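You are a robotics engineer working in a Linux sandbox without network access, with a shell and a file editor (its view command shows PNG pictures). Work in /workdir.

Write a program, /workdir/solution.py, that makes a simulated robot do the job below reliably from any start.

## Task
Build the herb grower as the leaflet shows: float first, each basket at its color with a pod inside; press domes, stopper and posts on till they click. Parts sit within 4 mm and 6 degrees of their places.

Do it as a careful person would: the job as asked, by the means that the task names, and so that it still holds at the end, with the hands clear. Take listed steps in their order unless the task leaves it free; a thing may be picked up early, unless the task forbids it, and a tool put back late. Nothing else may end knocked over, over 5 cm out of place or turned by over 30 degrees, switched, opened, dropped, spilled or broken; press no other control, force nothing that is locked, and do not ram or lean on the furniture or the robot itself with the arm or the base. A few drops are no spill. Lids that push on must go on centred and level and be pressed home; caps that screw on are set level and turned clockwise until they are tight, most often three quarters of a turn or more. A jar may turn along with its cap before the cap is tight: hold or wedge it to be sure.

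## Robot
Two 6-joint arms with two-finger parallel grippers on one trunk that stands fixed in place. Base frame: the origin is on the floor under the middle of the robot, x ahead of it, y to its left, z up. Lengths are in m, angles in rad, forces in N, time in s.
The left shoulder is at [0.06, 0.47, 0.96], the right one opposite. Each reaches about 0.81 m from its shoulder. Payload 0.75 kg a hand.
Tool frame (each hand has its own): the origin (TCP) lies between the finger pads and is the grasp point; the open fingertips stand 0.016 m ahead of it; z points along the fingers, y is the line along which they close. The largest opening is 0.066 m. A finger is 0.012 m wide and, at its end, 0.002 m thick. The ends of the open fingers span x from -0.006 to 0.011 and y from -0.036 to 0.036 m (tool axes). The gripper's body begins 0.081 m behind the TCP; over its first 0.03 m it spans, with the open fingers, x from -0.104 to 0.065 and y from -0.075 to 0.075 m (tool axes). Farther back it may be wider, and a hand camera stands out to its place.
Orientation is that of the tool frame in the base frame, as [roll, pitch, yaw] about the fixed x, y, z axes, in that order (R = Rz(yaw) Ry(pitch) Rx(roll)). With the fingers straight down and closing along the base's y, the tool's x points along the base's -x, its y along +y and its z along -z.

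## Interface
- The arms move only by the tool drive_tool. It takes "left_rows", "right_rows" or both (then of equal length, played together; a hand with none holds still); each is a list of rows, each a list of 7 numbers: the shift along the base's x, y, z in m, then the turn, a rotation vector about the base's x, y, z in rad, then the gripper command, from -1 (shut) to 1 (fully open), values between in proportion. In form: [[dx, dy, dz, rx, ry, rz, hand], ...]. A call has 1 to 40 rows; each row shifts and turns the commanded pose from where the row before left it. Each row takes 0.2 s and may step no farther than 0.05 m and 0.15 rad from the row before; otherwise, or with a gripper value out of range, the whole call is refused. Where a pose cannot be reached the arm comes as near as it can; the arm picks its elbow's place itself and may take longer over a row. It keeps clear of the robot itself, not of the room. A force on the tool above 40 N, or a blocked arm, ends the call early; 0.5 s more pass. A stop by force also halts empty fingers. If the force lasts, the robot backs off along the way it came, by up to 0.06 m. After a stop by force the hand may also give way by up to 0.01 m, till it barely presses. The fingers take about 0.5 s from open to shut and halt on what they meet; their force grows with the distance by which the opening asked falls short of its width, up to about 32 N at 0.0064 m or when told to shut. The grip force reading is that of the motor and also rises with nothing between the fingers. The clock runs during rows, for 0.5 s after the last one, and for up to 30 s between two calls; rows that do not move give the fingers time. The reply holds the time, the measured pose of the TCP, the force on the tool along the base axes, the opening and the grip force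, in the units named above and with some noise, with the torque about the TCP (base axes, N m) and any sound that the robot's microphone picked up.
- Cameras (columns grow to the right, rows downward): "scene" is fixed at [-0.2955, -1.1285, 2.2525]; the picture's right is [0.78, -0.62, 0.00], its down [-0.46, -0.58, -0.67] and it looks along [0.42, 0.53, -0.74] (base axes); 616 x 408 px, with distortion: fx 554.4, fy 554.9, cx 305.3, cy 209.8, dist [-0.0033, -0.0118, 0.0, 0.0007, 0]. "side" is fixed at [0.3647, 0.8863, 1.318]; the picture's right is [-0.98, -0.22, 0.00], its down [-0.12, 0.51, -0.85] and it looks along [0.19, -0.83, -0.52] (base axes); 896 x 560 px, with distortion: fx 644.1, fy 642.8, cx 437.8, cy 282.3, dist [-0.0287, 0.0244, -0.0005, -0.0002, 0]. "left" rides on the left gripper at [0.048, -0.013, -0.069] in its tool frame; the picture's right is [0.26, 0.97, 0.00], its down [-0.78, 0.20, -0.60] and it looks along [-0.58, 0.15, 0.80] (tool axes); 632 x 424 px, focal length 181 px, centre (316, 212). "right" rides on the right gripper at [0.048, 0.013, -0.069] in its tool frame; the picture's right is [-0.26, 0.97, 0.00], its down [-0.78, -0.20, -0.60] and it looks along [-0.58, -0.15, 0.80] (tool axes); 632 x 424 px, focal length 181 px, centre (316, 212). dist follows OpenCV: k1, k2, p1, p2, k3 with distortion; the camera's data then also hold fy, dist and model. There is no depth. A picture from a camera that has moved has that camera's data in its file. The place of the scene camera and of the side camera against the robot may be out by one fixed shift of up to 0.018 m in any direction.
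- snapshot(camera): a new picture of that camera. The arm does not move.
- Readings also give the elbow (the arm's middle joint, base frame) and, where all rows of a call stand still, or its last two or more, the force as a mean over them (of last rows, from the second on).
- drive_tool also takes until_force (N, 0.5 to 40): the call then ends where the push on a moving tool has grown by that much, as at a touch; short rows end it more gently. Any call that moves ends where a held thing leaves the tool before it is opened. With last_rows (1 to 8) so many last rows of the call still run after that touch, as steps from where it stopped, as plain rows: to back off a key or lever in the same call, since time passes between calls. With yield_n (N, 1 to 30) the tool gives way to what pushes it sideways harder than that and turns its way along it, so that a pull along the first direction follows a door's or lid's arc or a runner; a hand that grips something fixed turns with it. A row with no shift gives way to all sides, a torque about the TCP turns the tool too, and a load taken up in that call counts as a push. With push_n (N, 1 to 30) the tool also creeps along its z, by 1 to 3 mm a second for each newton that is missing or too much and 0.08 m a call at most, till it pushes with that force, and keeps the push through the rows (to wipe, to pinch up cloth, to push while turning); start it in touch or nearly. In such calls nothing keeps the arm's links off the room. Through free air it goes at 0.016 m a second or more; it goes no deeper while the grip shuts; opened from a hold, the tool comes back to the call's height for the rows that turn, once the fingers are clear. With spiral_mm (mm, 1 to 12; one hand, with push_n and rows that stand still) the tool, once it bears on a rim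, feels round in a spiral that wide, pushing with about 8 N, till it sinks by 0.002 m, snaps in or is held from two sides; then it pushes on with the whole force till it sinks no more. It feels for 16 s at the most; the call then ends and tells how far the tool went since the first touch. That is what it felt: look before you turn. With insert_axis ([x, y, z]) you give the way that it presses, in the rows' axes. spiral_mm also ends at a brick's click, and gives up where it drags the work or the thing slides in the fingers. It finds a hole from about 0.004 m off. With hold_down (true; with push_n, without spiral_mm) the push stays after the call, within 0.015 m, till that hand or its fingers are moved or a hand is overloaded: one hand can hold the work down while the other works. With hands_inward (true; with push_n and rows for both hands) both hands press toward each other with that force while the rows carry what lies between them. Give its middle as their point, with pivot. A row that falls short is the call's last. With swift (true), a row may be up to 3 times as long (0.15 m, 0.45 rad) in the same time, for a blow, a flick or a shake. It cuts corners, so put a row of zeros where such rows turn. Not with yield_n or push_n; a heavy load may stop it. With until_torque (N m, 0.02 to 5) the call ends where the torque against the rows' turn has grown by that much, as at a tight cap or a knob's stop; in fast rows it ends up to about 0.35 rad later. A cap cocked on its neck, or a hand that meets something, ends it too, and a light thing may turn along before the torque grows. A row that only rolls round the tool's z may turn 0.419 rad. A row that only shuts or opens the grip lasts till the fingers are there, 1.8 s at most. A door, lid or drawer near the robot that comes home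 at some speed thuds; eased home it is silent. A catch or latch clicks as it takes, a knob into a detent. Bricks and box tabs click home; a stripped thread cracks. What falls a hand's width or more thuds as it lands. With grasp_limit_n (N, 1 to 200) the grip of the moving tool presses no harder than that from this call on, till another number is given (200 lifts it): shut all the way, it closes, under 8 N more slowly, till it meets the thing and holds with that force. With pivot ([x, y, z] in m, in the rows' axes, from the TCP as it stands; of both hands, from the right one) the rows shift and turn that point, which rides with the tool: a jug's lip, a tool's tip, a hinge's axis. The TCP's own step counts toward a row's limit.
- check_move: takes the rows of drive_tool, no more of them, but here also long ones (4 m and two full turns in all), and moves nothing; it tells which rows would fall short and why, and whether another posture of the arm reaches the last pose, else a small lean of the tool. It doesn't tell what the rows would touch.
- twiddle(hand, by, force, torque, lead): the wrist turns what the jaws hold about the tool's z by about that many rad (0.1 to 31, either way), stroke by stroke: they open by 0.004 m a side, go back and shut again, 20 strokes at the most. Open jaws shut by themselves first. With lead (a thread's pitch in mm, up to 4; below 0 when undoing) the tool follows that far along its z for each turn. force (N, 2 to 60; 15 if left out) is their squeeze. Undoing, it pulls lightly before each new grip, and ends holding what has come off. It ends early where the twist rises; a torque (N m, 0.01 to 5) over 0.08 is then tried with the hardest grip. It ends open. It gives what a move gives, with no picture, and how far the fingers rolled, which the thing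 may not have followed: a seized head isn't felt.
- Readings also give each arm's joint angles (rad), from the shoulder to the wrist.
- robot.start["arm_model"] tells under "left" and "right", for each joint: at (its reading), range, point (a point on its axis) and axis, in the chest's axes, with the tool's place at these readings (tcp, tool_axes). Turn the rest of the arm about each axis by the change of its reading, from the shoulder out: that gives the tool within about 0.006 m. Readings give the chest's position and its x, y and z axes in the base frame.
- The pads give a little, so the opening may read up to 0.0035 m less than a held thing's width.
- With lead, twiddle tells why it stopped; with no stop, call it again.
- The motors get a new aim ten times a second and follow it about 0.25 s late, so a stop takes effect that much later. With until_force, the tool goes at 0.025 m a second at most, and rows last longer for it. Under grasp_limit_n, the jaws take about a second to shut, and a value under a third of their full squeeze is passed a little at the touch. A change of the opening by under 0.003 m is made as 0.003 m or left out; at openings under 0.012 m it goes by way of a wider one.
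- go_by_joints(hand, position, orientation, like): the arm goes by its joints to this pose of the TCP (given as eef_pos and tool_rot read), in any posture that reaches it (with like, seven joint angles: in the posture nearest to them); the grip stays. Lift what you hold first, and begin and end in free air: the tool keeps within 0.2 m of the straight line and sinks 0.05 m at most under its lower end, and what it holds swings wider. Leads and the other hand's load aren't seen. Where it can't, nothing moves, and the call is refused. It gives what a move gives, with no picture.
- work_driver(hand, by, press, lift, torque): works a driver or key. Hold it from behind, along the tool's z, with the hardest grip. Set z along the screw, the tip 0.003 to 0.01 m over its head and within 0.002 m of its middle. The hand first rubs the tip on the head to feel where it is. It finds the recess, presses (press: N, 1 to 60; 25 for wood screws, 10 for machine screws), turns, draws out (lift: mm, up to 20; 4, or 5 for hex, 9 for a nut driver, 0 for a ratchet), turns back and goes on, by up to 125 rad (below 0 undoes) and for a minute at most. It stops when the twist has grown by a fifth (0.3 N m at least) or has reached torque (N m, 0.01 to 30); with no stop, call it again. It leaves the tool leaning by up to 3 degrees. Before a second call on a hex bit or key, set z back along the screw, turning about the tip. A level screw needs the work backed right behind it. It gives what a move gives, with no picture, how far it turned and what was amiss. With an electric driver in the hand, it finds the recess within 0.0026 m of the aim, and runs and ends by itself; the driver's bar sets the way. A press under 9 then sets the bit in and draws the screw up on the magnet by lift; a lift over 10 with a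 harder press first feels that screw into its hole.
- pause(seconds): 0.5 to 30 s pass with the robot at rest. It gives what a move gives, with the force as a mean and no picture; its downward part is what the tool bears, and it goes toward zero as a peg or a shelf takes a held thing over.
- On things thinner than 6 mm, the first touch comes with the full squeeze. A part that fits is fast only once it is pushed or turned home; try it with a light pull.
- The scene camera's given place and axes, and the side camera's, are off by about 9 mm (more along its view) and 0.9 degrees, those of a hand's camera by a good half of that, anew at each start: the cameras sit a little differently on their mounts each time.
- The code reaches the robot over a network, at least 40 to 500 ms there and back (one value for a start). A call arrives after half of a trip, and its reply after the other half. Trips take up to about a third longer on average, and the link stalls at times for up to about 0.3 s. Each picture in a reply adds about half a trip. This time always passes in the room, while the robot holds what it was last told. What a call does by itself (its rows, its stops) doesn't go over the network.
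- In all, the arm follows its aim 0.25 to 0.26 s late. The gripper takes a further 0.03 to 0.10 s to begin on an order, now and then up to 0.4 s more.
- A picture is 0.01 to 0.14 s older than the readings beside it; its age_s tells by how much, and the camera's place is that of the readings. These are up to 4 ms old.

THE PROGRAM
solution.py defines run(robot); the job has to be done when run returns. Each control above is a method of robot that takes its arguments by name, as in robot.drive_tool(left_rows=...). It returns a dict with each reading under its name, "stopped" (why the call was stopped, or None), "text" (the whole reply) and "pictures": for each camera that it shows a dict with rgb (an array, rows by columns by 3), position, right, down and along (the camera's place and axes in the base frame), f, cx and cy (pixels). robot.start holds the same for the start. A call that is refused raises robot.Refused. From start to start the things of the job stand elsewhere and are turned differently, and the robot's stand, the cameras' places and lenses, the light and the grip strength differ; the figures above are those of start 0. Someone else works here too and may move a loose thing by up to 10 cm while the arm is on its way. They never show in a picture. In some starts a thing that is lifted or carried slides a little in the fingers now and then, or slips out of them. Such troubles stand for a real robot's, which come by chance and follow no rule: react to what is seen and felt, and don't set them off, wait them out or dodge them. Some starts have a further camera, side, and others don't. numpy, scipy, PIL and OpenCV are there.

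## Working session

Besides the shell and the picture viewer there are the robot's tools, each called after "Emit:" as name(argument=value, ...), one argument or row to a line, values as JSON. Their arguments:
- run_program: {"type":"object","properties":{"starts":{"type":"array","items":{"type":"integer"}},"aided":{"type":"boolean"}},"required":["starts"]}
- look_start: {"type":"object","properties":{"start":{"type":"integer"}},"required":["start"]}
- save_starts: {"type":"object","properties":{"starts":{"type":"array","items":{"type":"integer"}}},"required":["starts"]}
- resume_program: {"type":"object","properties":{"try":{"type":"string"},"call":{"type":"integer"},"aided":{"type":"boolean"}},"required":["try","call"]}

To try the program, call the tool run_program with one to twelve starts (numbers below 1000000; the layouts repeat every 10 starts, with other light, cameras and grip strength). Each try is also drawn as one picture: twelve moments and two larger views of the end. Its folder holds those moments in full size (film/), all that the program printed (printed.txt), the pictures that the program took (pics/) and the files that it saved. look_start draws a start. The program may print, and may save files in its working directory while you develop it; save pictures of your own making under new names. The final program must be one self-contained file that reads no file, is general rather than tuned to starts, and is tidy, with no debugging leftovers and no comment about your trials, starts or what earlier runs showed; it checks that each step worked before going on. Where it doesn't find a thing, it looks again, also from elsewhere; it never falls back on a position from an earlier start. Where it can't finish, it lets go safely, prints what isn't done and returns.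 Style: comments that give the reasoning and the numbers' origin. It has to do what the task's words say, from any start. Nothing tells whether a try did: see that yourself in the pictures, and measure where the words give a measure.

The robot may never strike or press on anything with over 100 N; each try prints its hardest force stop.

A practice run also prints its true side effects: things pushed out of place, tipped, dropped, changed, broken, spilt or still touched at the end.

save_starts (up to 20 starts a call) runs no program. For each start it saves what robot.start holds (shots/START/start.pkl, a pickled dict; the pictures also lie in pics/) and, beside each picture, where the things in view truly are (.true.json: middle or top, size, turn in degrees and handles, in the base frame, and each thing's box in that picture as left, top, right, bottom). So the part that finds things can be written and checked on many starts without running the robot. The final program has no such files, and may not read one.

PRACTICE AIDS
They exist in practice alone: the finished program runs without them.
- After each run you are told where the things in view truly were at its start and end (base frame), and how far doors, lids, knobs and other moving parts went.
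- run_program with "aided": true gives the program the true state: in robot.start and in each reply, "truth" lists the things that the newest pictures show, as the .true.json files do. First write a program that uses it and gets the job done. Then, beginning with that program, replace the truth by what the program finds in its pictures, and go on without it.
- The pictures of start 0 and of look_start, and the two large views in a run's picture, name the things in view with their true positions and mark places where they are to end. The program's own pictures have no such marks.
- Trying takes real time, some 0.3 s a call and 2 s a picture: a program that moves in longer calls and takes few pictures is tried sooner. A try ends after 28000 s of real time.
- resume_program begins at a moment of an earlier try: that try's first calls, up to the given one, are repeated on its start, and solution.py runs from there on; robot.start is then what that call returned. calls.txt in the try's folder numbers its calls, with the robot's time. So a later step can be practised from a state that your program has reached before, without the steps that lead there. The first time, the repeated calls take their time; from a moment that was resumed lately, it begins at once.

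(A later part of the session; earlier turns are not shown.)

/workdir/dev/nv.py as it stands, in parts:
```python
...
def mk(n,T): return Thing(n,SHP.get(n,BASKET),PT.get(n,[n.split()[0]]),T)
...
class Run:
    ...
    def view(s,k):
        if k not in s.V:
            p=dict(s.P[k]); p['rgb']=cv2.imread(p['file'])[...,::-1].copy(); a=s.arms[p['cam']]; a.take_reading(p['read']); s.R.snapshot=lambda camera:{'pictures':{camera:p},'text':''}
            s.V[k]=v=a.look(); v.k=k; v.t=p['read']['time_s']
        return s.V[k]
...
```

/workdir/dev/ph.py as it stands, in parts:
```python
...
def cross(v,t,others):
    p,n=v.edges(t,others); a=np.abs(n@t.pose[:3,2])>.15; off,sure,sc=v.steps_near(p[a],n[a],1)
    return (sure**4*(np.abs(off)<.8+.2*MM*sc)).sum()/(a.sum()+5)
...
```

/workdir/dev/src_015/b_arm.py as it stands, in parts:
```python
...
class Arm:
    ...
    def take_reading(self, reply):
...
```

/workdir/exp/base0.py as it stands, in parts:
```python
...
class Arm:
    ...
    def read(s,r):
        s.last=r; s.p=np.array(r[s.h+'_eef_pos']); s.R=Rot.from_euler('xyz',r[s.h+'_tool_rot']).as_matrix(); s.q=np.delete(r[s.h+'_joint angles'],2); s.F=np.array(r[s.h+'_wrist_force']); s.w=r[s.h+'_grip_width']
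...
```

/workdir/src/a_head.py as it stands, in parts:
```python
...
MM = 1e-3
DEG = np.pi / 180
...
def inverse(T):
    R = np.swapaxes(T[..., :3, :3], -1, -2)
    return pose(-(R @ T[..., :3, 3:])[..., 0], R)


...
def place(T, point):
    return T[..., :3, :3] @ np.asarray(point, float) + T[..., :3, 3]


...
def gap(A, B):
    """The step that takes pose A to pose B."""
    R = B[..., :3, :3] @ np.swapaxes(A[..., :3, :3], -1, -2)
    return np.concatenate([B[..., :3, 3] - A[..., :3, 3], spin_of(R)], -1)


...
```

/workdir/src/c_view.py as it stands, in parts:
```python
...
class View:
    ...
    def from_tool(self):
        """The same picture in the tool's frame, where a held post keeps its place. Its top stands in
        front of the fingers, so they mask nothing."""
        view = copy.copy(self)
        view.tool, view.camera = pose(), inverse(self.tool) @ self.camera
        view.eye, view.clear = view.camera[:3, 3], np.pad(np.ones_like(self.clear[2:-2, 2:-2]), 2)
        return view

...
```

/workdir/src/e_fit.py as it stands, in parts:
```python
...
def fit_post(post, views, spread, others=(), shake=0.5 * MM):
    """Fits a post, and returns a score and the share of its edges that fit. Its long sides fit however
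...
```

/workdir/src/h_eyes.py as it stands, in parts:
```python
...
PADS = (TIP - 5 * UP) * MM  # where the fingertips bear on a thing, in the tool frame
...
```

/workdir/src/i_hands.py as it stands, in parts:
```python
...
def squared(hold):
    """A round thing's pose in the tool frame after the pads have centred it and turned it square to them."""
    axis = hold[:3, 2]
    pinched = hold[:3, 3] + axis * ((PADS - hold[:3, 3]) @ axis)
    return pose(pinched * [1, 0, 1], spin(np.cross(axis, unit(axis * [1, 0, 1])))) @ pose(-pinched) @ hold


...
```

```bash
cd /workdir && python dev/x6.py; cat dev/x5.py | head -30
```

```text
67 slide [-4.4 -2.9 -2.7 -2.1 -2.  -2.  -1.6 -1.6 -1.5 -1.3 -1.2 -1.2 -1.2 -1.1 -1.  -0.9 -0.8 -0.8 -0.8 -0.8 -0.8 -0.7 -0.7 -0.7 -0.5 -0.5 -0.4 -0.4 -0.4 -0.4 -0.4 -0.4 -0.3 -0.2 -0.2 -0.2 -0.2 -0.1 -0.1
 -0.1  0.   0.   0.   0.1  0.2  0.4  0.5  0.5  0.5  0.5  0.5  0.7  0.7  0.8  0.8  0.9  1.   1.1  1.6  1.7  2.   2.3  2.4  3.   3.7  4.2 19.2]
swing [-3.  -1.9 -1.9 -1.6 -1.2 -1.  -1.  -1.  -0.9 -0.9 -0.8 -0.8 -0.7 -0.6 -0.6 -0.6 -0.6 -0.5 -0.5 -0.4 -0.4 -0.4 -0.4 -0.3 -0.3 -0.3 -0.3 -0.3 -0.3 -0.3 -0.3 -0.2 -0.2 -0.2 -0.2 -0.2 -0.2 -0.2 -0.2
 -0.1 -0.1 -0.1  0.  -0.  -0.   0.  -0.  -0.  -0.   0.1  0.1  0.1  0.2  0.2  0.3  0.3  0.4  0.4  0.4  0.4  0.5  0.6  0.7  0.8  1.   1.5  2.8]
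17_start305 1991 True tilt 7 score 1.63 slide -0.53 swing -3.0 low [17.45, 17.35] [] False
17_start304 2130 True tilt 32 score 1.73 slide 0.0 swing 2.8 low [17.2, 17.19] [] False
16_start202 498 True tilt 39 score 2.19 slide -0.23 swing -0.6 low [14.61, 13.17, 12.93] [] False
18_start323 2380 True tilt 8 score 1.79 slide -2.87 swing -1.9 low [12.0, 11.83, 11.88] [-0.3, -0.3, -5.3] False
18_start322 1740 True tilt 35 score 2.1 slide -0.06 swing -0.1 low [14.42, 11.48, 11.75] [-4.6, -5.4, -11.4] True
18_start324 2056 True tilt 30 score 2.18 slide -0.2 swing -0.2 low [14.03, 11.78, 11.1] [-2.9, -5.1, -9.7] True
16_start204 302 True tilt 29 score 2.08 slide 0.78 swing 0.1 low [14.04, 11.17, 10.71] [] False
17_start301 2425 True tilt 29 score 2.15 slide -1.3 swing -0.8 low [13.85, 10.88, 10.69] [-4.5, -5.7, -6.6] False
18_start329 1800 True tilt 0 score 2.05 slide 1.67 swing 0.4 low [16.06, 14.49, 10.63, 10.65] [-1.2, -5.0] True
18_start328 1868 True tilt 34 score 2.32 slide 0.05 swing 0.0 low [13.95, 10.93, 10.64] [-4.9, -7.2, -12.6] True
16_start208 258 True tilt 33 score 2.36 slide -0.79 swing -1.0 low [13.51, 11.95, 10.58] [] False
16_start204 319 False tilt 30 score 2.27 slide 1.09 swing 0.9 low [13.54, 10.97, 10.47] [] False
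18_start320 2009 True tilt 18 score 1.84 slide 3.68 swing -0.9 low [11.18, 10.36, 10.42] [-0.1, -0.3, -0.4] False
17_start300 1887 True tilt 20 score 1.88 slide -0.36 swing 0.6 low [14.63, 9.9, 9.77] [-0.8, -6.1] True
16_start205 575 True tilt 9 score 2.29 slide -0.35 swing -0.0 low [14.64, 10.12, 9.57] [-0.9, -1.6, -6.3] False
17_start319 2192 True tilt 0 score 2.31 slide -1.22 swing -0.6 low [14.07, 10.04, 9.56] [-1.1, -5.4] True
17_start302 1650 True tilt 35 score 1.74 slide -0.18 swing 0.4 low [14.29, 11.88, 9.47] [-2.1, -7.2] True
18_start324 2114 True tilt 9 score 2.33 slide -0.43 swing 0.3 low [13.23, 9.78, 9.45] [-2.3, -4.5, -12.2] False
17_start304 2148 False tilt 31 score 2.04 slide 0.31 swing 1.4 low [14.98, 10.06, 9.39] [-2.9, -8.4] True
16_start204 456 True tilt 9 score 2.17 slide 1.03 swing 0.2 low [12.28, 9.71, 9.35] [-3.6, -6.0, -11.9] True
16_start204 336 False tilt 31 score 1.93 slide 2.07 swing 1.9 low [13.17, 10.01, 9.33] [] False
17_start309 1850 True tilt 0 score 2.25 slide -1.56 swing -0.3 low [13.54, 9.49, 9.22] [-1.4, -2.6, -4.8] False
-0.21154059635318676
import re,glob,sys,numpy as np
num=lambda s:[float(x) for x in re.findall(r'-?\d+\.?\d*',s)]
R=[];D=[]
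for d in sorted(glob.glob('/workdir/runs/01[5678]_start*')):
    if d.endswith('016_start206'): continue
    L=open(d+'/out.txt').read().split('\n'); post=False; cur=None; drv=None
    for i,l in enumerate(L):
        if '=====' in l: post=l.endswith('post')
        if not post: continue
        w=l.split()+['']*3
        if w[1]=='above': cur=dict(low=[],press=[],snap=False,tilt=float(l.split()[-1]))
        if w[1]=='down': tilt=float(l.split()[-1])
        if w[1]=='shut' and float(w[4])<9: drv=dict(press=[],snap=False,tilt=tilt,d=d[-12:],t=w[0])
        c=cur or drv
        if c is None: continue
        if w[1]=='lower' and cur: cur['low'].append(float(w[3]))
        if w[1]=='press': v=num(l); c['press'].append((float(round(np.hypot(v[2],v[3]),1)),v[4]))
        if 'snap' in l: c['snap']=True
        if w[1]=='short' and cur: R.append(cur); cur=None
        if w[1]=='pushed' and drv: D.append(drv); drv=None
for lo,hi in((0,15),(15,28),(28,60)):
    S=[r for r in R if lo<=r['tilt']<hi and r['press']]
    print('tilt',lo,hi,len(S),'snap at',[sum(r['snap'] and len(r['press'])==k for r in S) for k in(1,2,3)],'none',sum(not r['snap'] for r in S))
    print('  drift before last press, snapped',sorted(r['press'][-2][0] for r in S if r['snap'] and len(r['press'])>1)[-8:],'not',sorted((r['press'][-2][0],r['press'][-1][0]) for r in S if not r['snap'] and len(r['press'])>1))
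print('lowest',sorted(r['low'][-1] for r in R)[:8])
print('drive',len(D),'snap',sum(x['snap'] for x in D),'n',np.bincount([len(x['press']) for x in D if x['snap']]))
for x in D:
    if not x['snap'] or max(p[0] for p in x['press'])>4: print(x)
```

```bash
cd /workdir/dev && grep -l "post_in_hand\|fit_post" *.py | xargs ls -lt | head; cat nv.py
```

```text
-rw-r--r-- 1 agent agent 1697 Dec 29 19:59 w8.py
-rw-r--r-- 1 agent agent 2362 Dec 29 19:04 fake2.py
# note viewer / replay: N=Run('008_start39'); N.view(k) = View of picture k; N.show([note numbers])
import sys,os,pickle,time
sys.path.insert(0,'/workdir/dev'); sys.path.insert(0,'/workdir')
import util; from util import sheet
from core import load,FakeRobot
exec(load('a_head','b_arm','c_shape','c_parts','c_view','d_calib','e_fit','e_find','f_room','g_plan','h_eyes','i_hands'))
np.set_printoptions(precision=1,suppress=True,linewidth=200)
def say(*a): print(*[round(float(x),2) if isinstance(x,(float,np.floating)) else x for x in a])
def note(*a): pass
SHP={'trough':TROUGH,'deck':DECK,'lamp bar':LAMP,'float':FLOAT,'stopper':STOPPER,'pod':POD,'dome':DOME,'post':POST,'small tray':SMALL_TRAY,'large tray':LARGE_TRAY,'leaflet':LEAFLET}
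PT={'trough':['white'],'deck':['bamboo'],'lamp bar':['white'],'float':['cork','orange'],'stopper':['blue'],'pod':['peat'],'dome':['clear'],'post':[],'small tray':['grey','clear'],'large tray':['grey','clear','bamboo'],'leaflet':['white']}
TN={'stoneware trough':'trough','level float':'float','planting deck':'deck','peat pod':'pod','humidity dome':'dome'}
def mk(n,T): return Thing(n,SHP.get(n,BASKET),PT.get(n,[n.split()[0]]),T)
def draw(v,things,others=(),k=3,box=None):
    im=cv2.resize(v.rgb,None,fx=k,fy=k,interpolation=cv2.INTER_CUBIC); im=(255*(im/255.)**.8).astype(np.uint8)
    cs,_=cv2.findContours(cv2.resize(v.clear,None,fx=k,fy=k,interpolation=0),cv2.RETR_LIST,1); cv2.drawContours(im,cs,-1,(255,0,255),1)
    for t in things:
        p,n=v.edges(t,[*things,*others])
        if len(p)==0: continue
        uv=v.project(p)[0]; off,sure,sc=v.steps_near(p,n,1)
        for a,o,s in zip(uv,off,sure): cv2.circle(im,tuple(np.int32((a+.5)*k*8-4)),10,(0,255,0) if abs(o)<1 and s>.5 else (255,255,0) if s>.5 else (0,200,255),-1,cv2.LINE_AA,3)
    if box is not None:
        t=things[0] if box is True or isinstance(box,(int,float)) else box; m=8 if box is True or not isinstance(box,(int,float)) else box
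        uv=v.project(carry(t.pose,t.shape.skin))[0]; lo=np.clip(uv.min(0)-m,0,[600,400]).astype(int)*k; hi=np.clip(uv.max(0)+m,20,[632,424]).astype(int)*k; im=im[lo[1]:hi[1],lo[0]:hi[0]]
    return im
def tiles(ims,n,size=320,labels=None,name='/workdir/v/a.png'):
    sheet([cv2.resize(i,None,fx=size/max(i.shape[:2]),fy=size/max(i.shape[:2]),interpolation=cv2.INTER_AREA) if i.size else np.zeros((9,9,3),np.uint8) for i in ims],n,labels=labels,name=name)
class Run:
    def __init__(s,d):
        s.d=d if '/' in d else '/workdir/runs/'+d; s.L=util.calls(s.d); s.P=util.pics(s.d,load=False); s.R=FakeRobot(s.L[0][2]); s.arms={h:Arm(s.R,h) for h in('left','right')}; s.N=[]; s.V={}
        if os.path.exists(s.d+'/notes.pkl'):
            f=open(s.d+'/notes.pkl','rb')
            while True:
                try: s.N.append(pickle.load(f))
                except Exception: break
        for h,a in s.arms.items(): a.camera_shifts=[]
        for n in s.N:
            c=[k for k in range(max(0,n['pic']-25),min(n['pic']+1,len(s.P)))]
            n['k']=min(c,key=lambda k:np.abs(np.delete(s.P[k]['read'][s.P[k]['cam']+'_joint angles'],2)-n['read']).max()-1e-4*k); a=s.arms[s.P[n['k']]['cam']]; a.errors=n['errors']; a.paints=n['paints'] if 'paints' in n else np.float32(np.array(list(PAINTS.values()))+np.r_[n['white'],0,0,0])
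    def view(s,k):
        if k not in s.V:
            p=dict(s.P[k]); p['rgb']=cv2.imread(p['file'])[...,::-1].copy(); a=s.arms[p['cam']]; a.take_reading(p['read']); s.R.snapshot=lambda camera:{'pictures':{camera:p},'text':''}
            s.V[k]=v=a.look(); v.k=k; v.t=p['read']['time_s']
        return s.V[k]
    def find(s,tag='',name='',t0=0,t1=1e9): return [n for n in s.N if tag in n['tag'] and t0<=n['t']<=t1 and (not name or any(name in x for x,_ in n['things'][:1]))]
    def scene(s,n):
        v=s.view(n['k']); T=[mk(*x) for x in n['things']]; O=[mk(*x) for x in n['room'] if not any(x[0]==y[0] and norm(x[1][:3,3]-y[1][:3,3])<.004 for y in n['things'])]; return v,T,O
    def pic(s,n,box=None):
        v,T,O=s.scene(n); return draw(v,T,O,box=box)
    def truth(s,k,name):
        return [t for t in s.P[k]['truth'] or [] if name.split()[0] in t['name']]
def show(items,n=4,size=380,box=None):
    tiles([r.pic(x,box) for r,x in items],n,size,[f"{r.d[-2:]} t{x['t']:.0f} k{x['k']} {x['tag']}" for r,x in items])
def tname(n): return {'trough':'stoneware trough','float':'level float','deck':'planting deck','pod':'peat pod','dome':'humidity dome'}.get(n,n.replace(' basket',' seed basket'))
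def nearest_truth(L,t):
    c=[x for x in L or [] if x['name']==tname(t.name)]
    return min(c,key=lambda x:norm(t.middle-x['centre'])) if c else None
def tcentre(t): return t.middle-(.003+.001)*t.pose[:3,2]*(t.shape is DECK)-.001*t.pose[:3,2]*(t.shape in(TROUGH,LAMP))*0
def gauge(r,arm):
    """rigid map from my frame to the true one, from all close looks of this arm"""
    A=[];B=[]
    for n in r.N:
        if n['tag'] in('inspect','hover','set down','stock') and (r.P[n['k']]['cam']==arm or n['tag']=='stock'):
            for x in (n['things'] if n['tag']!='stock' else n['room']):
                t=mk(*x); tr=nearest_truth(r.P[n['k']]['truth'] if n['tag']!='stock' else r.L[0][2]['truth'],t)
                if tr and tr['tilt']<3 and norm(t.middle-tr['centre'])<.02 and (n['tag']!='stock' or (t.middle[1]>-.05)==(arm=='left')): A.append(tcentre(t)); B.append(tr['centre'])
    A,B=np.array(A),np.array(B); m=A.mean(0); J=np.concatenate([np.tile(np.eye(3),(len(A),1,1)),np.cross(np.eye(3)[None],(A-m)[:,None]).transpose(0,2,1)],2).reshape(-1,6)
    x=np.linalg.solve(J.T@J+np.diag([0,0,0,.05,.05,.003]),J.T@(B-A).ravel()); return nudged(pose(m),x)@pose(-m),np.std((B-A).ravel()-J@x)
def recal(r):
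    import pickle; E=pickle.load(open('/workdir/dev/cal.pkl','rb'))[r.d.split('/')[-1]]
    for a,e in zip(r.arms.values(),E): a.errors=e
    r.V={}
```

```bash
cd /workdir/dev && cat w8.py; cat ../src/c_view.py | sed -n 1,131p
```

```text
# standing-post scores where a post is / is not
from nv import *
import glob
rows=[]
for d in sorted(glob.glob('/workdir/runs/01[56]_start*'))[int(sys.argv[1])::2]:
    r=Run(d); I=[n for n in r.N if n['tag']=='inspect' and n['things'][0][0]=='post']; Hh=r.find('held','post')
    if not I or not Hh: continue
    S=dict((n,T) for n,T in r.find('stock')[0]['room']); socks=[place(S['large tray'],np.array([*s,PLATE])*MM) for s in SOCKETS]
    first=min(range(2),key=lambda k:norm(socks[k]-r.find('hover','post')[0]['things'][0][1][:3,3]))
    t2=[int(l.split()[0]) for l in open(d+'/out.txt') if '===== post' in l]
    groups={}
    for n in I: groups.setdefault(n['t'],[]).append(n)
    G=[g for t,g in groups.items() if len(g)==2]
    g1=[g for g in G if g[0]['t']<Hh[0]['t']][:1]; g2=[g for g in G if len(t2)>1 and g[0]['t']>t2[1]][:1]
    for g,cases in((g1,[(first,1),(1-first,1)]),(g2,[(1-first,1),(first,0)])):
        if not g: continue
        V=[r.scene(n)[0] for n in g[0]]; O=[mk(*x) for x in g[0][0]['room']]; tray=[t for t in O if t.shape is LARGE_TRAY][0]
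        for k,there in cases:
            foot=place(tray.pose,np.array([*SOCKETS[k],PLATE])*MM); others=[t for t in O if not(t.shape is POST and norm(t.pose[:2,3]-foot[:2])<.02) and not(t.shape is POST and lean_of(t.pose)>.5)]
            res=[]
            for x,y in itertools.product(np.arange(-7.5,8,1.5)*DEG,repeat=2):
                if np.hypot(x,y)<8*DEG:
                    t=mk('post',nudged(pose(foot),np.array([0,0,0,x,y,0]))); res.append((*fit_post(t,showing(t,V)[:5],spread(t,1.5,1.5,1,1),others),lean_of(t.pose)/DEG))
            print(d[-3:],there,np.round(max(res),2).tolist(),len(showing(t,V)),flush=True)


# ---------------------------------------------------------------- pictures

# A finger's blade and its root, as fitted to their outline in the hand camera's pictures: corners
# in tool x, y beyond the pad, and tool z.
FINGER = [np.array(corners) * MM for corners in (
    [(x, y, 16.8) for x in (-1.7, 9) for y in (-1, 2.7)] + [(-22, 3.5, -42), (23, 2, -32), (19, 24.5, -35)],
    [(-20, 4, -42), (-16, 11, -91), (39, 3, -66), (19, -1, -36), (24, 12, -43), (22.5, 34, -40), (36, 12, -68), (-14, 47, -72)])]

# Colours as measured in pictures, against the camera's white: the logarithms of red/green, of
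# blue/green and of the brightness, then how far each varies with the shading.
PAINTS = {"white": (0.0, -0.01, -0.15, 0.035, 0.035, 0.2), "grey": (-0.015, 0.045, -0.72, 0.03, 0.03, 0.3),
          "clear": (-0.09, 0.04, -0.5, 0.03, 0.03, 0.2), "table": (0.155, -0.135, -1.0, 0.045, 0.045, 0.25),
          "peat": (0.28, -0.22, -1.4, 0.05, 0.05, 0.35), "bamboo": (0.14, -0.34, -0.31, 0.05, 0.07, 0.15),
          "cork": (0.27, -0.38, -0.7, 0.06, 0.07, 0.3), "orange": (0.68, -0.65, -1.06, 0.15, 0.15, 0.3),
          "green": (-0.48, -0.62, -1.4, 0.18, 0.25, 0.6), "purple": (0.3, 0.65, -1.25, 0.13, 0.22, 0.6),
          "yellow": (0.22, -0.9, -0.9, 0.11, 0.25, 0.55), "red": (1.0, -0.03, -1.45, 0.33, 0.12, 0.6),
          "blue": (-0.42, 0.45, -1.15, 0.12, 0.12, 0.55), "other": (0.0, 0.0, -1.5, 0.6, 0.6, 1.2)}
LIT_TRAY = (-0.025, 0.048, -0.58)           # the open part of a tray, likewise


def hue_of(rgb):
    shade = np.log(np.asarray(rgb, np.float32) + 8)
    return shade @ np.float32([[1, 0, 1 / 3], [-1, -1, 1 / 3], [0, 1, 1 / 3]])


class View:
    """A hand camera's picture, with the joint readings that it was taken at."""

    def __init__(self, arm, picture, read):
        self.arm, self.read, self.opening = arm, read, arm.opening
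        self.rgb = np.ascontiguousarray(picture["rgb"][..., :3])
        self.f, self.centre = picture["f"], np.array([picture["cx"], picture["cy"]]) - 0.5
        self.labels = self.labelled = None
        self.update()

    def tone(self):
        """On a log scale a step counts the same in light and shade. Colour counts double, as the
        clear domes differ from the tray in little else."""
        shade = np.log(self.rgb.astype(np.float32) + 30)
        return 2 * shade - shade.mean(-1, keepdims=True)

    def update(self):
        self.tool = self.arm.fk(self.read + self.arm.errors[:6])
        self.camera = self.arm.camera_at(self.read, self.arm.errors)
        self.eye = self.camera[:3, 3]
        self.clear = np.zeros(self.rgb.shape[:2], np.uint8)
        self.clear[2:-2, 2:-2] = 1
        for piece, side in itertools.product(FINGER, (1, -1)):
            corners = (piece + [0, self.opening / 2, 0]) * [1, side, 1]
            pixels = np.clip(self.project(carry(self.tool, corners))[0], -2e4, 2e4)
            cv2.fillConvexPoly(self.clear, cv2.convexHull(np.int32(pixels)), 0)

    def from_tool(self):
        """The same picture in the tool's frame, where a held post keeps its place. Its top stands in
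        front of the fingers, so they mask nothing."""
        view = copy.copy(self)
        view.tool, view.camera = pose(), inverse(self.tool) @ self.camera
        view.eye, view.clear = view.camera[:3, 3], np.pad(np.ones_like(self.clear[2:-2, 2:-2]), 2)
        return view

    def shows(self, paints):
        """Whether each pixel's likeliest paint is one of these."""
        if self.labelled is not self.arm.paints:
            hue = hue_of(cv2.GaussianBlur(self.rgb, (3, 3), 0))
            costs = [cv2.transform(np.square(hue - p[:3]), 0.5 / np.square([p[3:]])) + np.log(p[3:]).sum() for p in self.arm.paints]
            self.labels, self.labelled = np.argmin(costs, 0).astype(np.uint8), self.arm.paints
            self.labels[(self.rgb.min(-1) > 215) & (self.rgb.max(-1) > 250)] = list(PAINTS).index("white")
        return np.isin(list(PAINTS), paints)[self.labels]

    def project(self, points):
        """Pixels and depths of points."""
        local = (points - self.eye) @ self.camera[:3, :3]
        depth = np.maximum(local[..., 2], 1e-6)
        return self.centre + self.f * local[..., :2] / depth[..., None], depth

    def rays(self, pixels):
        flat = (np.asarray(pixels, float) - self.centre) / self.f
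        return unit(np.concatenate([flat, np.ones_like(flat[..., :1])], -1) @ self.camera[:3, :3].T)

    def at(self, image, pixels):
        """An image's nearest values at pixels; those outside it take the border's."""
        column = np.clip(pixels[..., 0] + 0.5, 0, image.shape[1] - 1).astype(int)
        return image[np.clip(pixels[..., 1] + 0.5, 0, image.shape[0] - 1).astype(int), column]

    def unhidden(self, points, things):
        """Which points no thing stands in front of."""
        steps = np.r_[np.arange(1, 30, 2), np.arange(30, 340, 4)] * MM
        toward, seen = unit(self.eye - points), np.ones(len(points), bool)
        for thing in things:
            # Most things are nowhere near the sight lines, and of the others only the box needs walking through.
            near = np.flatnonzero(seen & (norm(np.cross(thing.middle - points, toward)) < thing.shape.radius))
            if len(near):
                start, along = carry(inverse(thing.pose), points[near]), toward[near] @ thing.pose[:3, :3] + 1e-12
                ends = np.sort((thing.shape.box[:, None] - start) / along, 0)
                enter, leave = np.maximum(ends[0].max(1), 0), np.minimum(ends[1].min(1), norm(self.eye - points[near]))
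                far = enter[:, None] + steps[steps < (leave - enter).max()]
                ray, k = np.nonzero(far < leave[:, None])
                seen[near[ray[thing.shape.distance(start[ray] + far[ray, k, None] * along[ray]) < -0.3 * MM]]] = False
        return seen

    def edges(self, thing, others):
        """The thing's edges that this picture can show: their points, and the normals of the planes
        through them and the eye."""
        rows = thing.shape.edges(place(inverse(thing.pose), self.eye))
        points = carry(thing.pose, rows[:, :3])
        planes = np.cross(rows[:, 3:] @ thing.pose[:3, :3].T, unit(points - self.eye))
        pixels, depth = self.project(points)
        keep = (self.at(self.clear, pixels) > 0) & (depth > 0.03) & (norm(planes) > 0.2)
        keep[keep] = self.unhidden(points[keep], [other for other in others if other is not thing] + [thing] * (not thing.shape.clear))
        return points[keep], unit(planes[keep])

    def steps_near(self, points, planes, reach):
        """Looks across each edge for a step in the picture, about reach pixels to either side.
        Returns how far off it is (pixels), how sure it is (0 to 1), and pixels per metre there."""
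        pixels, depth = self.project(points)
        across = (planes @ self.camera[:3, :3])[:, :2]
        scale, across = self.f / depth / norm(across), unit(across)
        offsets = np.arange(-int(4 * reach + 4), int(4 * reach + 5)) / 2
        line = pixels[:, None] + offsets[:, None] * across[:, None]
        beside = (across[:, ::-1] * [1, -1])[:, None]
        tone = sum(cv2.remap(self.tone, np.float32(line + k * beside), None, cv2.INTER_LINEAR) for k in (-1, 0, 1)) / 3
        step = norm(tone[:, 3:] - tone[:, :-3]) * (self.at(self.clear, line[:, 3:]) & self.at(self.clear, line[:, :-3]))
        before, here, after, offsets = step[:, :-2], step[:, 1:-1], step[:, 2:], offsets[2:-3] + 0.25
        # Grain makes steps of about 0.03; from 0.1 on a step is surely an edge.
        sure = ((here > before) & (here >= after) & (before > 0) & (after > 0)) * here ** 2 / (here ** 2 + 0.07 ** 2)
        best = (sure * here ** 0.3 * np.exp(-0.5 * (offsets / reach) ** 2)).argmax(1)
        before, here, after, sure = (a[np.arange(len(best)), best] for a in (before, here, after, sure))
        return offsets[best] + 0.25 * (after - before) / np.maximum(2 * here - before - after, 1e-6) * (sure > 0), sure, scale
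```

```bash
cd /workdir/dev && cat > x7.py <<'EOF'
# post in hand: tight prior (no slip) against the free fit
from nv import *
import glob,re
out=[]
for d in sorted(glob.glob('/workdir/runs/01[678]_start*'))[int(sys.argv[1])::2]:
    if d.endswith('016_start206'): continue
    r=Run(d); N=r.N; L=open(d+'/out.txt').read().split('\n')
    for i,n in enumerate(N):
        if n['tag']!='backdrop' or i<2 or N[i-1]['tag']!='held' or N[i-2]['tag']!='hover' or N[i+1]['tag']!='held': continue
        hv=N[i-2]; arm=r.arms[r.P[hv['k']]['cam']]
        sh=[rep for nm,kw,rep in r.L if 'grasp_limit_n' in kw and hv['t']<=rep['time_s']<=N[i-1]['t']][-1]
        V=[r.view(n['k']).from_tool(),r.view(N[i+1]['k']).from_tool()]
        arm.take_reading(sh); first=squared(inverse(arm.tool)@hv['things'][0][1]); down=-first[:3,2]
        used=inverse(r.view(N[i+1]['k']).tool)@N[i+1]['things'][0][1]
        def desc(T): return np.r_[(place(T@inverse(first),PADS)-PADS)@down/MM,gap(first,T)[[4,3]]/DEG]
        res=[]
        for sl,sw in((0.7,0.5),(1,1)):
            t=mk('post',first); S=np.c_[np.diag([.7*MM,.5*MM,.7*MM,.7*DEG,sw*DEG,1*DEG]),np.r_[sl*MM*down,0,0,0]]; S[:3,3:6]=np.cross(S[3:,3:6].T,first[:3,3]-PADS).T
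            res.append((*fit_post(t,V,S,shake=.15*MM),*desc(t.pose)))
        k=[j for j,l in enumerate(L) if 'in hand post 2' in l and abs(int(l.split()[0])-N[i+1]['t'])<1.5][0]; sc=float(L[k].split()[5])
        low=[]
        for l in L[k:]:
            if ' lower ' in l: low.append(float(l.split()[3]))
            if ' short ' in l: break
        print(d[-3:],int(n['t']),'used',sc,desc(used).round(1).tolist(),'| tight',np.round(res[0],2).tolist(),'| mid',np.round(res[1],2).tolist(),'low',low[-1:],flush=True)
EOF
(python x7.py 0 > /tmp/a0.txt 2>&1 & python x7.py 1 > /tmp/a1.txt 2>&1; wait); cat /tmp/a0.txt /tmp/a1.txt | awk '{print}' | sort -k4,4n | cut -c1-170 | head -70
```

```text
209 606 used 1.49 [-1.0, 0.0, 0.7] | tight [1.27, 0.68, -0.91, 1.21, 0.79] | mid [1.24, 0.69, -1.28, 1.8, 0.84] low [5.59]
305 1982 used 1.63 [-0.5, -2.9, 0.0] | tight [1.55, 0.73, -0.78, 0.74, 0.67] | mid [1.48, 0.73, -1.12, 0.86, 0.67] low [17.35]
327 1960 used 1.64 [2.3, -0.9, -0.5] | tight [1.32, 0.68, -1.44, 0.94, -0.09] | mid [1.2, 0.64, -1.94, 1.7, -0.0] low [5.84]
323 2761 used 1.68 [-4.4, 1.1, 0.7] | tight [1.74, 0.77, -0.17, -0.6, 0.27] | mid [1.73, 0.77, 0.5, -1.06, 0.24] low [8.62]
308 1899 used 1.69 [1.6, -1.8, -0.3] | tight [1.62, 0.79, -1.5, 1.44, -0.03] | mid [1.43, 0.75, -2.29, 2.03, 0.03] low [8.15]
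304 2120 used 1.73 [-0.1, 3.0, 0.4] | tight [1.67, 0.79, -0.88, 0.59, 0.01] | mid [1.56, 0.78, -1.5, 1.02, 0.04] low [17.19]
302 1639 used 1.74 [-0.5, 0.4, -0.5] | tight [1.77, 0.81, -0.04, 0.4, -0.3] | mid [1.47, 0.72, -1.1, 1.09, -0.24] low [9.47]
317 2408 used 1.79 [4.4, -1.5, -0.2] | tight [1.72, 0.77, -0.67, 0.23, 0.17] | mid [1.66, 0.76, -0.86, 0.34, 0.2] low [4.64]
323 2371 used 1.79 [-2.9, -1.9, 0.0] | tight [1.73, 0.76, -0.47, -0.81, 0.33] | mid [1.78, 0.76, -0.29, -1.14, 0.25] low [11.88]
323 2896 used 1.8 [-1.1, 0.1, -0.1] | tight [2.19, 0.87, -0.17, 0.16, -0.14] | mid [2.18, 0.87, -0.16, 0.2, -0.12] low [8.45]
307 1950 used 1.82 [0.8, -0.1, -0.2] | tight [1.67, 0.74, -0.62, 0.7, -0.07] | mid [1.45, 0.69, -1.19, 1.1, -0.0] low [4.86]
320 2000 used 1.84 [3.8, -0.9, -0.5] | tight [1.94, 0.81, -0.79, 0.26, -0.06] | mid [1.68, 0.76, -1.28, 0.72, 0.04] low [10.42]
304 2206 used 1.85 [-2.0, -0.4, -0.6] | tight [1.85, 0.81, 0.14, -0.76, -0.58] | mid [1.83, 0.81, 0.2, -0.9, -0.6] low [4.3]
300 1879 used 1.88 [0.0, 0.7, 0.2] | tight [1.87, 0.78, 0.03, 0.21, 0.15] | mid [1.91, 0.78, -0.13, 0.36, 0.16] low [9.77]
306 1827 used 1.9 [-0.1, 0.7, 0.5] | tight [1.94, 0.89, -0.22, 0.29, 0.47] | mid [1.96, 0.89, -0.24, 0.4, 0.51] low [4.11]
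201 297 used 1.94 [-2.1, -0.0, -0.3] | tight [2.01, 0.85, -0.51, 0.01, -0.47] | mid [2.0, 0.84, -0.77, 0.08, -0.43] low [4.8]
301 2337 used 1.95 [-1.1, 0.3, 0.5] | tight [2.26, 0.9, -0.37, 0.07, 0.26] | mid [2.19, 0.9, -0.38, 0.18, 0.31] low [3.8]
302 1571 used 1.96 [0.3, 0.5, 0.1] | tight [1.87, 0.81, 0.26, 0.48, 0.07] | mid [1.63, 0.72, -0.35, 0.44, 0.02] low [5.93]
319 2244 used 1.96 [-0.4, -0.7, -0.0] | tight [1.65, 0.76, -1.28, 0.75, 0.17] | mid [1.34, 0.71, -1.71, 1.38, 0.21] low [8.77]
334 2146 used 1.97 [-0.1, -0.4, -0.3] | tight [2.15, 0.87, 0.45, 0.13, -0.22] | mid [2.15, 0.87, 0.46, 0.13, -0.21] low [8.35]
327 1906 used 1.98 [-1.6, 0.3, -0.2] | tight [1.85, 0.86, -0.7, -0.33, -0.34] | mid [2.0, 0.87, -0.96, -0.06, -0.26] low [2.79]
320 1946 used 1.99 [0.7, 0.1, 0.3] | tight [2.09, 0.88, -0.12, 0.33, 0.22] | mid [2.07, 0.87, -0.23, 0.41, 0.24] low [2.42]
202 310 used 2.01 [-3.0, -0.2, -0.6] | tight [1.93, 0.89, -0.64, -0.06, -0.66] | mid [1.78, 0.87, -0.85, 0.36, -0.41] low [0.86]
202 370 used 2.01 [1.8, 0.0, 0.6] | tight [2.02, 0.84, 0.22, -0.08, 0.56] | mid [1.97, 0.79, 0.45, -0.08, 0.57] low [8.41]
305 1928 used 2.02 [-0.0, 0.6, -0.1] | tight [2.05, 0.87, -0.41, 0.23, -0.2] | mid [2.02, 0.87, -0.53, 0.23, -0.2] low [2.77]
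209 369 used 2.04 [0.4, -0.6, 0.1] | tight [1.62, 0.7, 0.03, -0.1, 0.14] | mid [1.61, 0.71, -0.09, -0.1, 0.15] low [4.45]
333 1800 used 2.04 [-0.8, -0.1, 0.1] | tight [2.08, 0.89, -1.14, 0.26, 0.11] | mid [2.13, 0.89, -1.2, 0.31, 0.12] low [3.83]
329 1789 used 2.05 [1.6, 0.4, 0.2] | tight [1.92, 0.75, -0.25, 0.44, 0.16] | mid [1.93, 0.75, -0.5, 0.49, 0.16] low [10.65]
200 1007 used 2.08 [2.1, -1.0, 0.2] | tight [2.26, 0.94, 1.35, -0.53, 0.05] | mid [2.21, 0.95, 1.48, -0.55, 0.05] low [8.36]
204 295 used 2.08 [0.4, 0.2, -0.1] | tight [1.62, 0.79, -0.42, 0.59, -0.07] | mid [1.6, 0.78, -0.65, 0.78, -0.06] low [10.71]
322 1733 used 2.1 [-0.1, -0.0, -0.6] | tight [2.05, 0.83, -0.12, 0.09, -0.44] | mid [2.03, 0.83, -0.14, 0.11, -0.44] low [11.75]
325 2034 used 2.13 [-0.0, -0.3, 0.1] | tight [2.12, 0.87, 0.59, 0.04, 0.15] | mid [2.09, 0.87, 0.7, 0.04, 0.15] low [8.19]
301 2412 used 2.15 [-1.2, -0.7, 0.2] | tight [2.06, 0.86, -1.26, -0.43, 0.25] | mid [2.08, 0.86, -1.28, -0.5, 0.24] low [10.69]
321 2654 used 2.15 [0.8, -0.5, 0.4] | tight [2.13, 0.88, 0.79, -0.44, 0.29] | mid [2.06, 0.9, 0.98, -0.61, 0.28] low [8.58]
204 447 used 2.17 [0.9, 0.3, -0.1] | tight [2.0, 0.81, -0.1, -0.01, -0.12] | mid [1.9, 0.77, -0.51, -0.08, -0.11] low [9.35]
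324 2046 used 2.18 [-0.7, -0.0, -0.3] | tight [2.18, 0.85, -0.24, 0.07, -0.17] | mid [2.13, 0.84, -0.28, 0.04, -0.17] low [11.1]
202 489 used 2.19 [-0.3, -0.5, -0.2] | tight [2.18, 0.87, -0.32, -0.33, -0.06] | mid [2.2, 0.88, -0.28, -0.4, -0.08] low [12.93]
325 1966 used 2.2 [0.4, 0.8, -0.2] | tight [2.23, 0.9, -0.18, 0.52, -0.16] | mid [2.25, 0.9, -0.18, 0.64, -0.17] low [2.68]
317 2347 used 2.21 [-0.0, -0.3, -0.0] | tight [2.13, 0.88, 0.26, -0.51, -0.02] | mid [2.04, 0.88, 0.33, -0.61, -0.06] low [3.69]
203 346 used 2.23 [19.0, -1.1, 0.2] | tight [1.79, 0.76, 0.69, 1.22, 0.19] | mid [1.87, 0.75, 0.58, 1.43, 0.26] low [2.81]
210 363 used 2.25 [3.3, -0.1, 0.0] | tight [2.07, 0.81, 0.92, -0.06, 0.06] | mid [1.94, 0.81, 1.33, -0.05, 0.05] low [5.31]
309 1843 used 2.25 [-1.3, -0.2, -0.2] | tight [2.25, 0.94, -0.83, -0.21, -0.11] | mid [2.26, 0.94, -0.88, -0.22, -0.11] low [9.22]
329 1845 used 2.25 [-1.1, -0.3, 0.7] | tight [2.25, 0.87, -0.89, -0.02, 0.66] | mid [2.04, 0.83, -1.31, 0.17, 0.68] low [8.98]
334 2233 used 2.25 [-0.4, 0.7, 0.0] | tight [2.28, 0.91, 0.72, 0.58, 0.02] | mid [2.29, 0.91, 0.76, 0.63, 0.03] low [4.95]
212 347 used 2.26 [-0.6, -0.0, 0.4] | tight [2.29, 0.91, 0.0, -0.05, 0.39] | mid [2.28, 0.9, 0.0, -0.05, 0.39] low [5.19]
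307 1895 used 2.27 [-0.7, -0.2, -0.4] | tight [2.23, 0.9, -0.37, -0.25, -0.38] | mid [2.23, 0.9, -0.39, -0.28, -0.39] low [3.81]
321 2580 used 2.27 [0.7, 0.0, 0.8] | tight [2.24, 0.89, 0.65, -0.04, 0.84] | mid [2.19, 0.87, 0.48, -0.13, 0.82] low [5.95]
333 1879 used 2.28 [-1.4, -0.2, -0.5] | tight [2.3, 0.93, -0.53, -0.19, -0.55] | mid [2.33, 0.93, -0.62, -0.2, -0.55] low [6.07]
205 567 used 2.29 [-0.3, -0.1, -0.2] | tight [2.32, 0.91, 0.29, 0.18, -0.09] | mid [2.33, 0.9, 0.38, 0.22, -0.07] low [9.57]
308 1960 used 2.3 [-0.8, -0.5, 0.2] | tight [2.35, 0.92, 0.09, -0.31, 0.28] | mid [2.35, 0.93, 0.13, -0.34, 0.27] low [8.44]
204 249 used 2.31 [0.3, -0.1, -0.4] | tight [2.33, 0.92, 0.52, -0.13, -0.39] | mid [2.33, 0.92, 0.56, -0.17, -0.39] low [0.09]
319 2181 used 2.31 [-1.2, -0.5, 0.0] | tight [2.01, 0.91, -0.23, -0.41, 0.12] | mid [1.95, 0.9, -0.09, -0.51, 0.1] low [9.56]
328 1858 used 2.32 [0.1, -0.0, 0.4] | tight [2.27, 0.89, -0.14, 0.06, 0.24] | mid [2.26, 0.89, -0.16, 0.07, 0.24] low [10.64]
324 2106 used 2.33 [-0.3, 0.4, -0.0] | tight [2.32, 0.9, 0.22, 0.38, -0.05] | mid [2.34, 0.9, 0.07, 0.35, -0.05] low [9.45]
203 254 used 2.34 [-0.1, -0.1, -0.2] | tight [2.15, 0.91, 0.11, 0.19, -0.08] | mid [2.14, 0.9, 0.1, 0.31, -0.05] low [5.61]
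306 1888 used 2.34 [1.0, -0.3, 0.1] | tight [1.95, 0.81, -0.07, 0.04, 0.2] | mid [2.01, 0.82, -0.39, 0.12, 0.21] low [3.27]
326 1986 used 2.35 [-0.7, -0.2, 0.7] | tight [2.37, 0.94, -0.46, -0.23, 0.61] | mid [2.38, 0.94, -0.51, -0.25, 0.6] low [5.93]
208 248 used 2.36 [-0.9, -1.0, 0.1] | tight [2.25, 0.94, -0.6, -0.98, 0.01] | mid [2.24, 0.94, -0.45, -1.13, -0.01] low [10.58]
326 1925 used 2.36 [-0.7, 0.0, 0.1] | tight [2.25, 0.93, -0.44, -0.06, 0.06] | mid [2.28, 0.93, -0.53, -0.01, 0.06] low [4.24]
322 1676 used 2.38 [-2.1, -0.8, -0.0] | tight [2.17, 0.92, -0.23, -0.72, 0.09] | mid [2.11, 0.92, -0.19, -0.79, 0.07] low [9.15]
200 292 used 2.39 [-1.5, -0.0, -0.5] | tight [2.39, 0.94, -0.45, 0.23, -0.47] | mid [2.36, 0.94, -0.44, 0.33, -0.44] low [4.49]
210 278 used 2.39 [0.4, -0.1, -0.3] | tight [2.28, 0.89, 0.32, -0.25, -0.24] | mid [2.38, 0.91, 0.51, -0.25, -0.26] low [2.89]
300 1822 used 2.39 [-1.0, -0.2, -0.0] | tight [2.28, 0.93, -0.01, 0.04, 0.03] | mid [2.28, 0.92, 0.0, 0.06, 0.04] low [8.13]
328 1918 used 2.44 [-0.6, 0.1, 0.5] | tight [2.31, 0.94, -0.34, -0.08, 0.59] | mid [2.33, 0.94, -0.37, -0.09, 0.59] low [5.07]
205 462 used 2.45 [0.3, -0.2, -0.0] | tight [2.31, 0.9, 1.01, -0.11, -0.0] | mid [2.29, 0.89, 1.17, -0.14, -0.01] low [6.72]
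309 1932 used 2.47 [-0.3, -0.9, 0.0] | tight [2.06, 0.85, -0.72, 0.16, 0.15] | mid [1.77, 0.81, -1.16, 0.7, 0.2] low [4.0]
208 411 used 2.49 [-0.9, 1.5, -0.1] | tight [2.21, 0.94, -0.25, 1.2, -0.19] | mid [2.36, 0.95, -0.3, 1.48, -0.09] low [9.17]
```

```bash
cd /workdir && awk '$1>=1440 && $1<=1760' runs/018_start323/out.txt | grep -v "^[0-9]* *\[" | cut -c1-140 | head -120
```

```text
1445 locate dome 0.58 0.75 lean 1.05 [ 377.5 -124.1  765. ] [-0.4  0.1 -0.4]
1445 confirm stopper 0.93 0.9 [ 0.   0.2 -2.5] [ 0.   0.  -0.2]
1445 pick dome right 1.83
1454 confirm dome 0.76 1 [ 0.6 -0.2  0. ] [ 0.   0.  -0.5]
1461 down [-0.1  2.   0.2  1.9  0.6  4.4] tilt 0.0
1463 down [-1.4  0.3 -0.   0.4  1.9  4.4] tilt 0.0
1465 shut dome 40.2 41.0 33.2 [-1.4  0.3 -0.1  1.5  3.1  3.1]
1467 in hand dome 0 0.65 0.47 first 0.65 0.47 [-0.1  0.  -0.3] [0.1 0.4 0.1] w 40.2
1467 picked dome askew False False -0.8 0.65
1467 place dome right False 1.84
1479 in hand dome 0 0.71 0.54 first 0.71 0.54 [ 0.3 -0.1  0.4] [-0.7 -0.5  0. ] w 40.2
1483 lower 3.0 4.58 [ 1.5  0.6  4.6  6.6 -0.3 -0.4] [-10.1, -15.7, 2.0]
1484 lower -2.5 1.47 [ 1.5  0.2  1.5  8.2 -1.6 -4.5] [5.3, 9.0, 11.1]
1484 set down [ 1.5  0.2  1.5  8.2 -1.6 -4.5] [378.   -8.  737.6]
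1489 confirm dome 0.68 1 [ 1.  -0.2  0. ] [ 0. -0.  0.]
1489 pick dome left 1.42
1507 locate dome 0.64 0.71 lean 6.06 [383.   -5.4 757.3] [ 0.5 -0.2  3.1]
1507 confirm stopper 0.93 0.87 [-0.1 -0.3  2.4] [ 0.   0.  -0.6]
1507 pick dome left 0.99
1515 confirm dome 0.69 1 [-0.3  0.2  0. ] [-2.7 -0.1  0.2]
1520 down [ 1.7 -0.9 -1.1 -4.1 -5.9 -3.7] tilt 8.8
1523 down [-0.9  1.2 -1.5  2.5  3.9  5.1] tilt 8.8
1526 down [-1.   1.3 -1.5  6.7  3.   4.3] tilt 8.8
1527 shut dome 41.1 41.0 34.1 [-1.2  1.9 -1.6  8.4  4.   4.4]
1530 in hand dome 0 0.61 0.62 first 0.61 0.62 [ 0.   0.  -0.1] [ 1.1 -0.1  0.3] w 41.1
1530 picked dome askew False True 0.1 0.61
1530 place dome left True 0.97
1536 in hand dome 0 0.67 0.17 first 0.67 0.17 [ 0.2 -0.1  0.1] [1.  0.2 0.2] w 41.1
1536 confirm deck 0.66 1 [2.9 2.  2.2] [ 0. -0. -0.]
1536 confirm green basket 0.44 0.66 [-1.1 -1.2  0.1] [-0.  -0.   0.6]
1536 TROUBLE the green basket is not in its place
1538 place dome left True 0.96
1540 in hand dome 0 0.72 0.28 first 0.72 0.28 [0.3 0.  0.1] [1.1 0.2 0.2] w 41.1
1540 confirm deck 0.58 1 [3.7 2.5 3. ] [-0.   0.   0.1]
1540 confirm green basket 0.45 0.32 [-0.9 -0.6 -0. ] [-0. -0.  0.]
1540 TROUBLE the green basket is not in its place
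1542 place dome left True 0.96
1544 in hand dome 0 0.71 0.23 first 0.71 0.23 [ 0.  -0.1  0.1] [1.4 0.  0.4] w 41.1
1544 confirm deck 0.5 1 [3.6 2.4 1.7] [-0.  -0.   0.1]
1544 TROUBLE the trough is not where it was
1555 locate deck 0.88 0.33 lean 0.43 [489.7 166.4 810.1] [-6.9 -4.1 -6.1]
1555 place dome left True 0.97
1565 in hand dome 0 0.67 0.3 first 0.67 0.3 [0.3 0.1 0.3] [-1.4  0.1 -0.3] w 40.2
1565 confirm deck 0.81 1 [-0.7 -1.2 -0.6] [0. 0. 0.]
1565 confirm green basket 0.52 0.63 [ 0.8  0.1 -0. ] [ 0.   0.  -0.8]
1571 above (0, 0) [ 0.2  0.  17.8 -2.7  0.   3.1] tilt 10.18
1572 lower 6.0 11.76 [  0.6  -0.4  11.7  -0.  -13.1   3.5] [5.4, -3.2, 13.6]
1573 lower 6.0 11.83 [  0.8  -0.4  11.8   2.  -10.6   2.3] [-16.4, 7.7, 5.1]
1573 short 11.83 [  0.8  -0.4  11.8   2.  -10.6   2.3]
1577 in hand dome 0 0.72 0.45 first 0.72 0.45 [ 0.1  0.3 -0.1] [-0.6  0.3 -0.1] w 40.2
1577 confirm deck 0.58 1 [-2.  -0.7 -2.4] [ 0.   0.  -0.1]
1577 confirm green basket 0.54 0.6 [0.2 0.1 0. ] [-0.   0.   0.2]
1583 above (0, 0) [-0.2  0.4 17.5  2.9  4.3  1.2] tilt 9.96
1584 lower 6.0 14.19 [ 1.1  0.2 14.2 -1.3 -7.8  6.5] [3.9, -2.3, 14.6]
1586 lower 6.0 14.21 [ 1.3  0.2 14.2 -2.4 -9.4  6. ] [4.6, -2.9, 15.0]
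1586 short 14.21 [ 1.3  0.2 14.2 -2.4 -9.4  6. ]
1589 in hand dome 0 0.69 0.54 first 0.69 0.54 [-0.  -0.2  0.4] [-0.6  0.6 -0.1] w 40.2
1589 confirm deck 0.63 1 [-4.5 -2.4 -1.2] [0. 0. 0.]
1589 confirm green basket 0.5 0.31 [ 1.1  0.3 -0. ] [ 0.  -0.   0.4]
1589 TROUBLE the green basket is not in its place
1591 place dome left True 0.95
1594 in hand dome 0 0.66 0.25 first 0.66 0.25 [0.5 0.2 0.3] [-1.1  0.4 -0. ] w 40.2
1594 confirm deck 0.43 1 [-1.9 -3.2  0.5] [ 0.  0. -0.]
1594 TROUBLE the trough is not where it was
1606 locate deck 0.87 0.37 lean 0.39 [489.7 165.9 809.4] [7.3 3.9 3.5]
1606 place dome left True 0.95
1617 in hand dome 0 0.7 0.3 first 0.7 0.3 [0.4 0.1 0.3] [-0.8  0.1 -0.1] w 40.2
1617 confirm deck 0.81 1 [-0.4 -0.7 -0.2] [0. 0. 0.]
1617 confirm green basket 0.81 0.73 [0.6 0.4 0. ] [ 0.   0.  -1.2]
1623 above (0, 0) [-1.5  2.  16.5  5.7  6.2  2.3] tilt 10.09
1624 lower 6.0 8.19 [-0.3  0.4  8.2  1.7 -1.4  3.6] [1.3, -1.2, 6.1]
1626 lower 1.5 8.14 [ 0.5 -0.1  8.1 -1.2 -7.2 -1.4] [4.5, -2.3, 12.1]
1627 lower 1.5 8.24 [ 0.6 -0.1  8.2 -1.2 -7.2 -1.4] [-7.0, 5.2, 10.9]
1627 short 8.24 [ 0.6 -0.1  8.2 -1.2 -7.2 -1.4]
1630 in hand dome 0 0.63 0.17 first 0.63 0.17 [0.4 0.  0.4] [-0.3  0.3  0.2] w 40.2
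1630 confirm deck 0.67 1 [-0.7 -0.3 -0.9] [0.  0.  0.1]
1630 confirm green basket 0.83 0.69 [0.3 0.1 0. ] [ 0.   0.  -0.8]
1636 above (0, 0) [ 1.7  0.1 20.6 -5.9 -8.8  0.9] tilt 9.9
1638 lower 6.0 8.5 [-0.1  0.8  8.5 -1.  -1.9  2.4] [-1.5, 0.6, 8.4]
1639 lower 1.5 8.63 [ 0.5  0.4  8.6 -3.  -5.4  1.9] [-4.3, 2.0, 12.0]
1640 lower 1.5 8.64 [ 0.6  0.3  8.6 -3.5 -6.2  1.8] [-3.0, 2.6, 11.0]
1640 short 8.64 [ 0.6  0.3  8.6 -3.5 -6.2  1.8]
1644 in hand dome 0 0.7 0.43 first 0.7 0.43 [0.5 0.2 0.5] [-1.2  0.1 -0.3] w 40.2
1644 confirm deck 0.6 1 [-2.9 -0.8 -2.2] [ 0.   0.  -0.1]
1644 confirm green basket 0.56 0.61 [0.3 0.  0. ] [-0.  -0.   0.1]
1648 above (1.5, 0) [-0.4 -0.2 17.7  2.9  1.3  0.3] tilt 10.17
1649 lower 6.0 14.96 [ 0.4 -1.  14.9 -1.  -5.8 -0. ] [2.3, -1.7, 16.4]
1650 lower 6.0 14.98 [ 0.5 -0.9 14.9 -2.  -7.5 -0.3] [-1.1, -0.3, 13.3]
1650 short 14.98 [ 0.5 -0.9 14.9 -2.  -7.5 -0.3]
1654 in hand dome 0 0.67 0.46 first 0.67 0.46 [-0.  -0.3  0.4] [-0.5  0.6  0. ] w 40.2
1654 confirm deck 0.63 1 [-4.4 -2.4 -1.2] [0. 0. 0.]
1654 confirm green basket 0.45 0.3 [ 1.1  0.3 -0. ] [-0.  -0.   1.4]
1654 TROUBLE the green basket is not in its place
1656 place dome left True 0.95
1672 in hand dome 0 0.53 0.23 first 0.53 0.23 [ 0.9 -0.3  1.4] [0.2 0.5 0. ] w 40.2
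1672 confirm deck 0.58 1 [-2.1 -1.5 -2. ] [ 0.   0.  -0.2]
1672 confirm green basket 0.38 0.29 [ 1.2  0.4 -0. ] [ 0.   0.  -0.8]
1672 TROUBLE the green basket is not in its place
1674 place dome left True 0.95
1675 in hand dome 0 0.58 0.21 first 0.58 0.21 [ 0.8 -0.2  1.2] [-0.1  0.4 -0.2] w 40.2
1675 confirm deck 0.47 1 [-1.2 -0.7 -1. ] [0.  0.  0.1]
1675 TROUBLE the trough is not where it was
1688 locate deck 0.87 0.5 lean 0.8 [489.4 166.6 810. ] [10.2  6.5  7.1]
1688 place dome left True 0.95
1697 in hand dome 0 0.59 0.3 first 0.59 0.3 [0.5 0.1 0.1] [0.6 0.1 0.3] w 40.2
1697 confirm deck 0.91 1 [-0.2 -0.9 -0.6] [ 0.  0. -0.]
1697 confirm green basket 0.87 0.57 [-0.5 -0.3  0. ] [ 0.   0.  -1.9]
1703 above (0, 0) [ 0.4 -0.7 19.4 -0.7  0.4  0.5] tilt 10.16
1704 lower 6.0 7.33 [-0.4 -0.5  7.3 -1.9  4.1 -2.8] [-1.9, 0.4, 7.9]
1706 lower 1.5 7.41 [ 0.5 -0.7  7.4 -5.  -7.5 -2.2] [4.0, -1.8, 13.0]
1707 lower 1.5 7.29 [ 0.7 -0.8  7.3 -4.4 -5.3 -0.3] [0.9, -0.4, 11.5]
1707 short 7.29 [ 0.7 -0.8  7.3 -4.4 -5.3 -0.3]
1710 in hand dome 0 0.61 0.12 first 0.61 0.12 [ 0.4  0.2 -0. ] [-0.4  0.4  0. ] w 40.2
1710 confirm deck 0.88 1 [0.1 0.  0. ] [0. 0. 0.]
1710 confirm green basket 0.87 0.73 [-0.3  1.   0. ] [ 0.   0.  -1.2]
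1715 above (0, 0) [-0.   0.6 17.3  0.6  3.  -1.1] tilt 9.77
1717 lower 6.0 7.17 [-0.3 -0.3  7.2  0.5 -1.5 -3.3] [2.3, -1.1, 5.9]
1718 lower 1.5 7.02 [ 0.5 -1.   7.  -2.8 -7.8 -3. ] [2.8, -0.6, 10.8]
1719 lower 1.5 6.83 [ 0.7 -1.1  6.8 -4.5 -6.9 -1.2] [7.2, -2.2, 11.6]
1721 press 4.5 [-0.  -0.1  0.  -1.5 -3.4  2.6] [-2.7, 0.2, 11.0] 40.2
```

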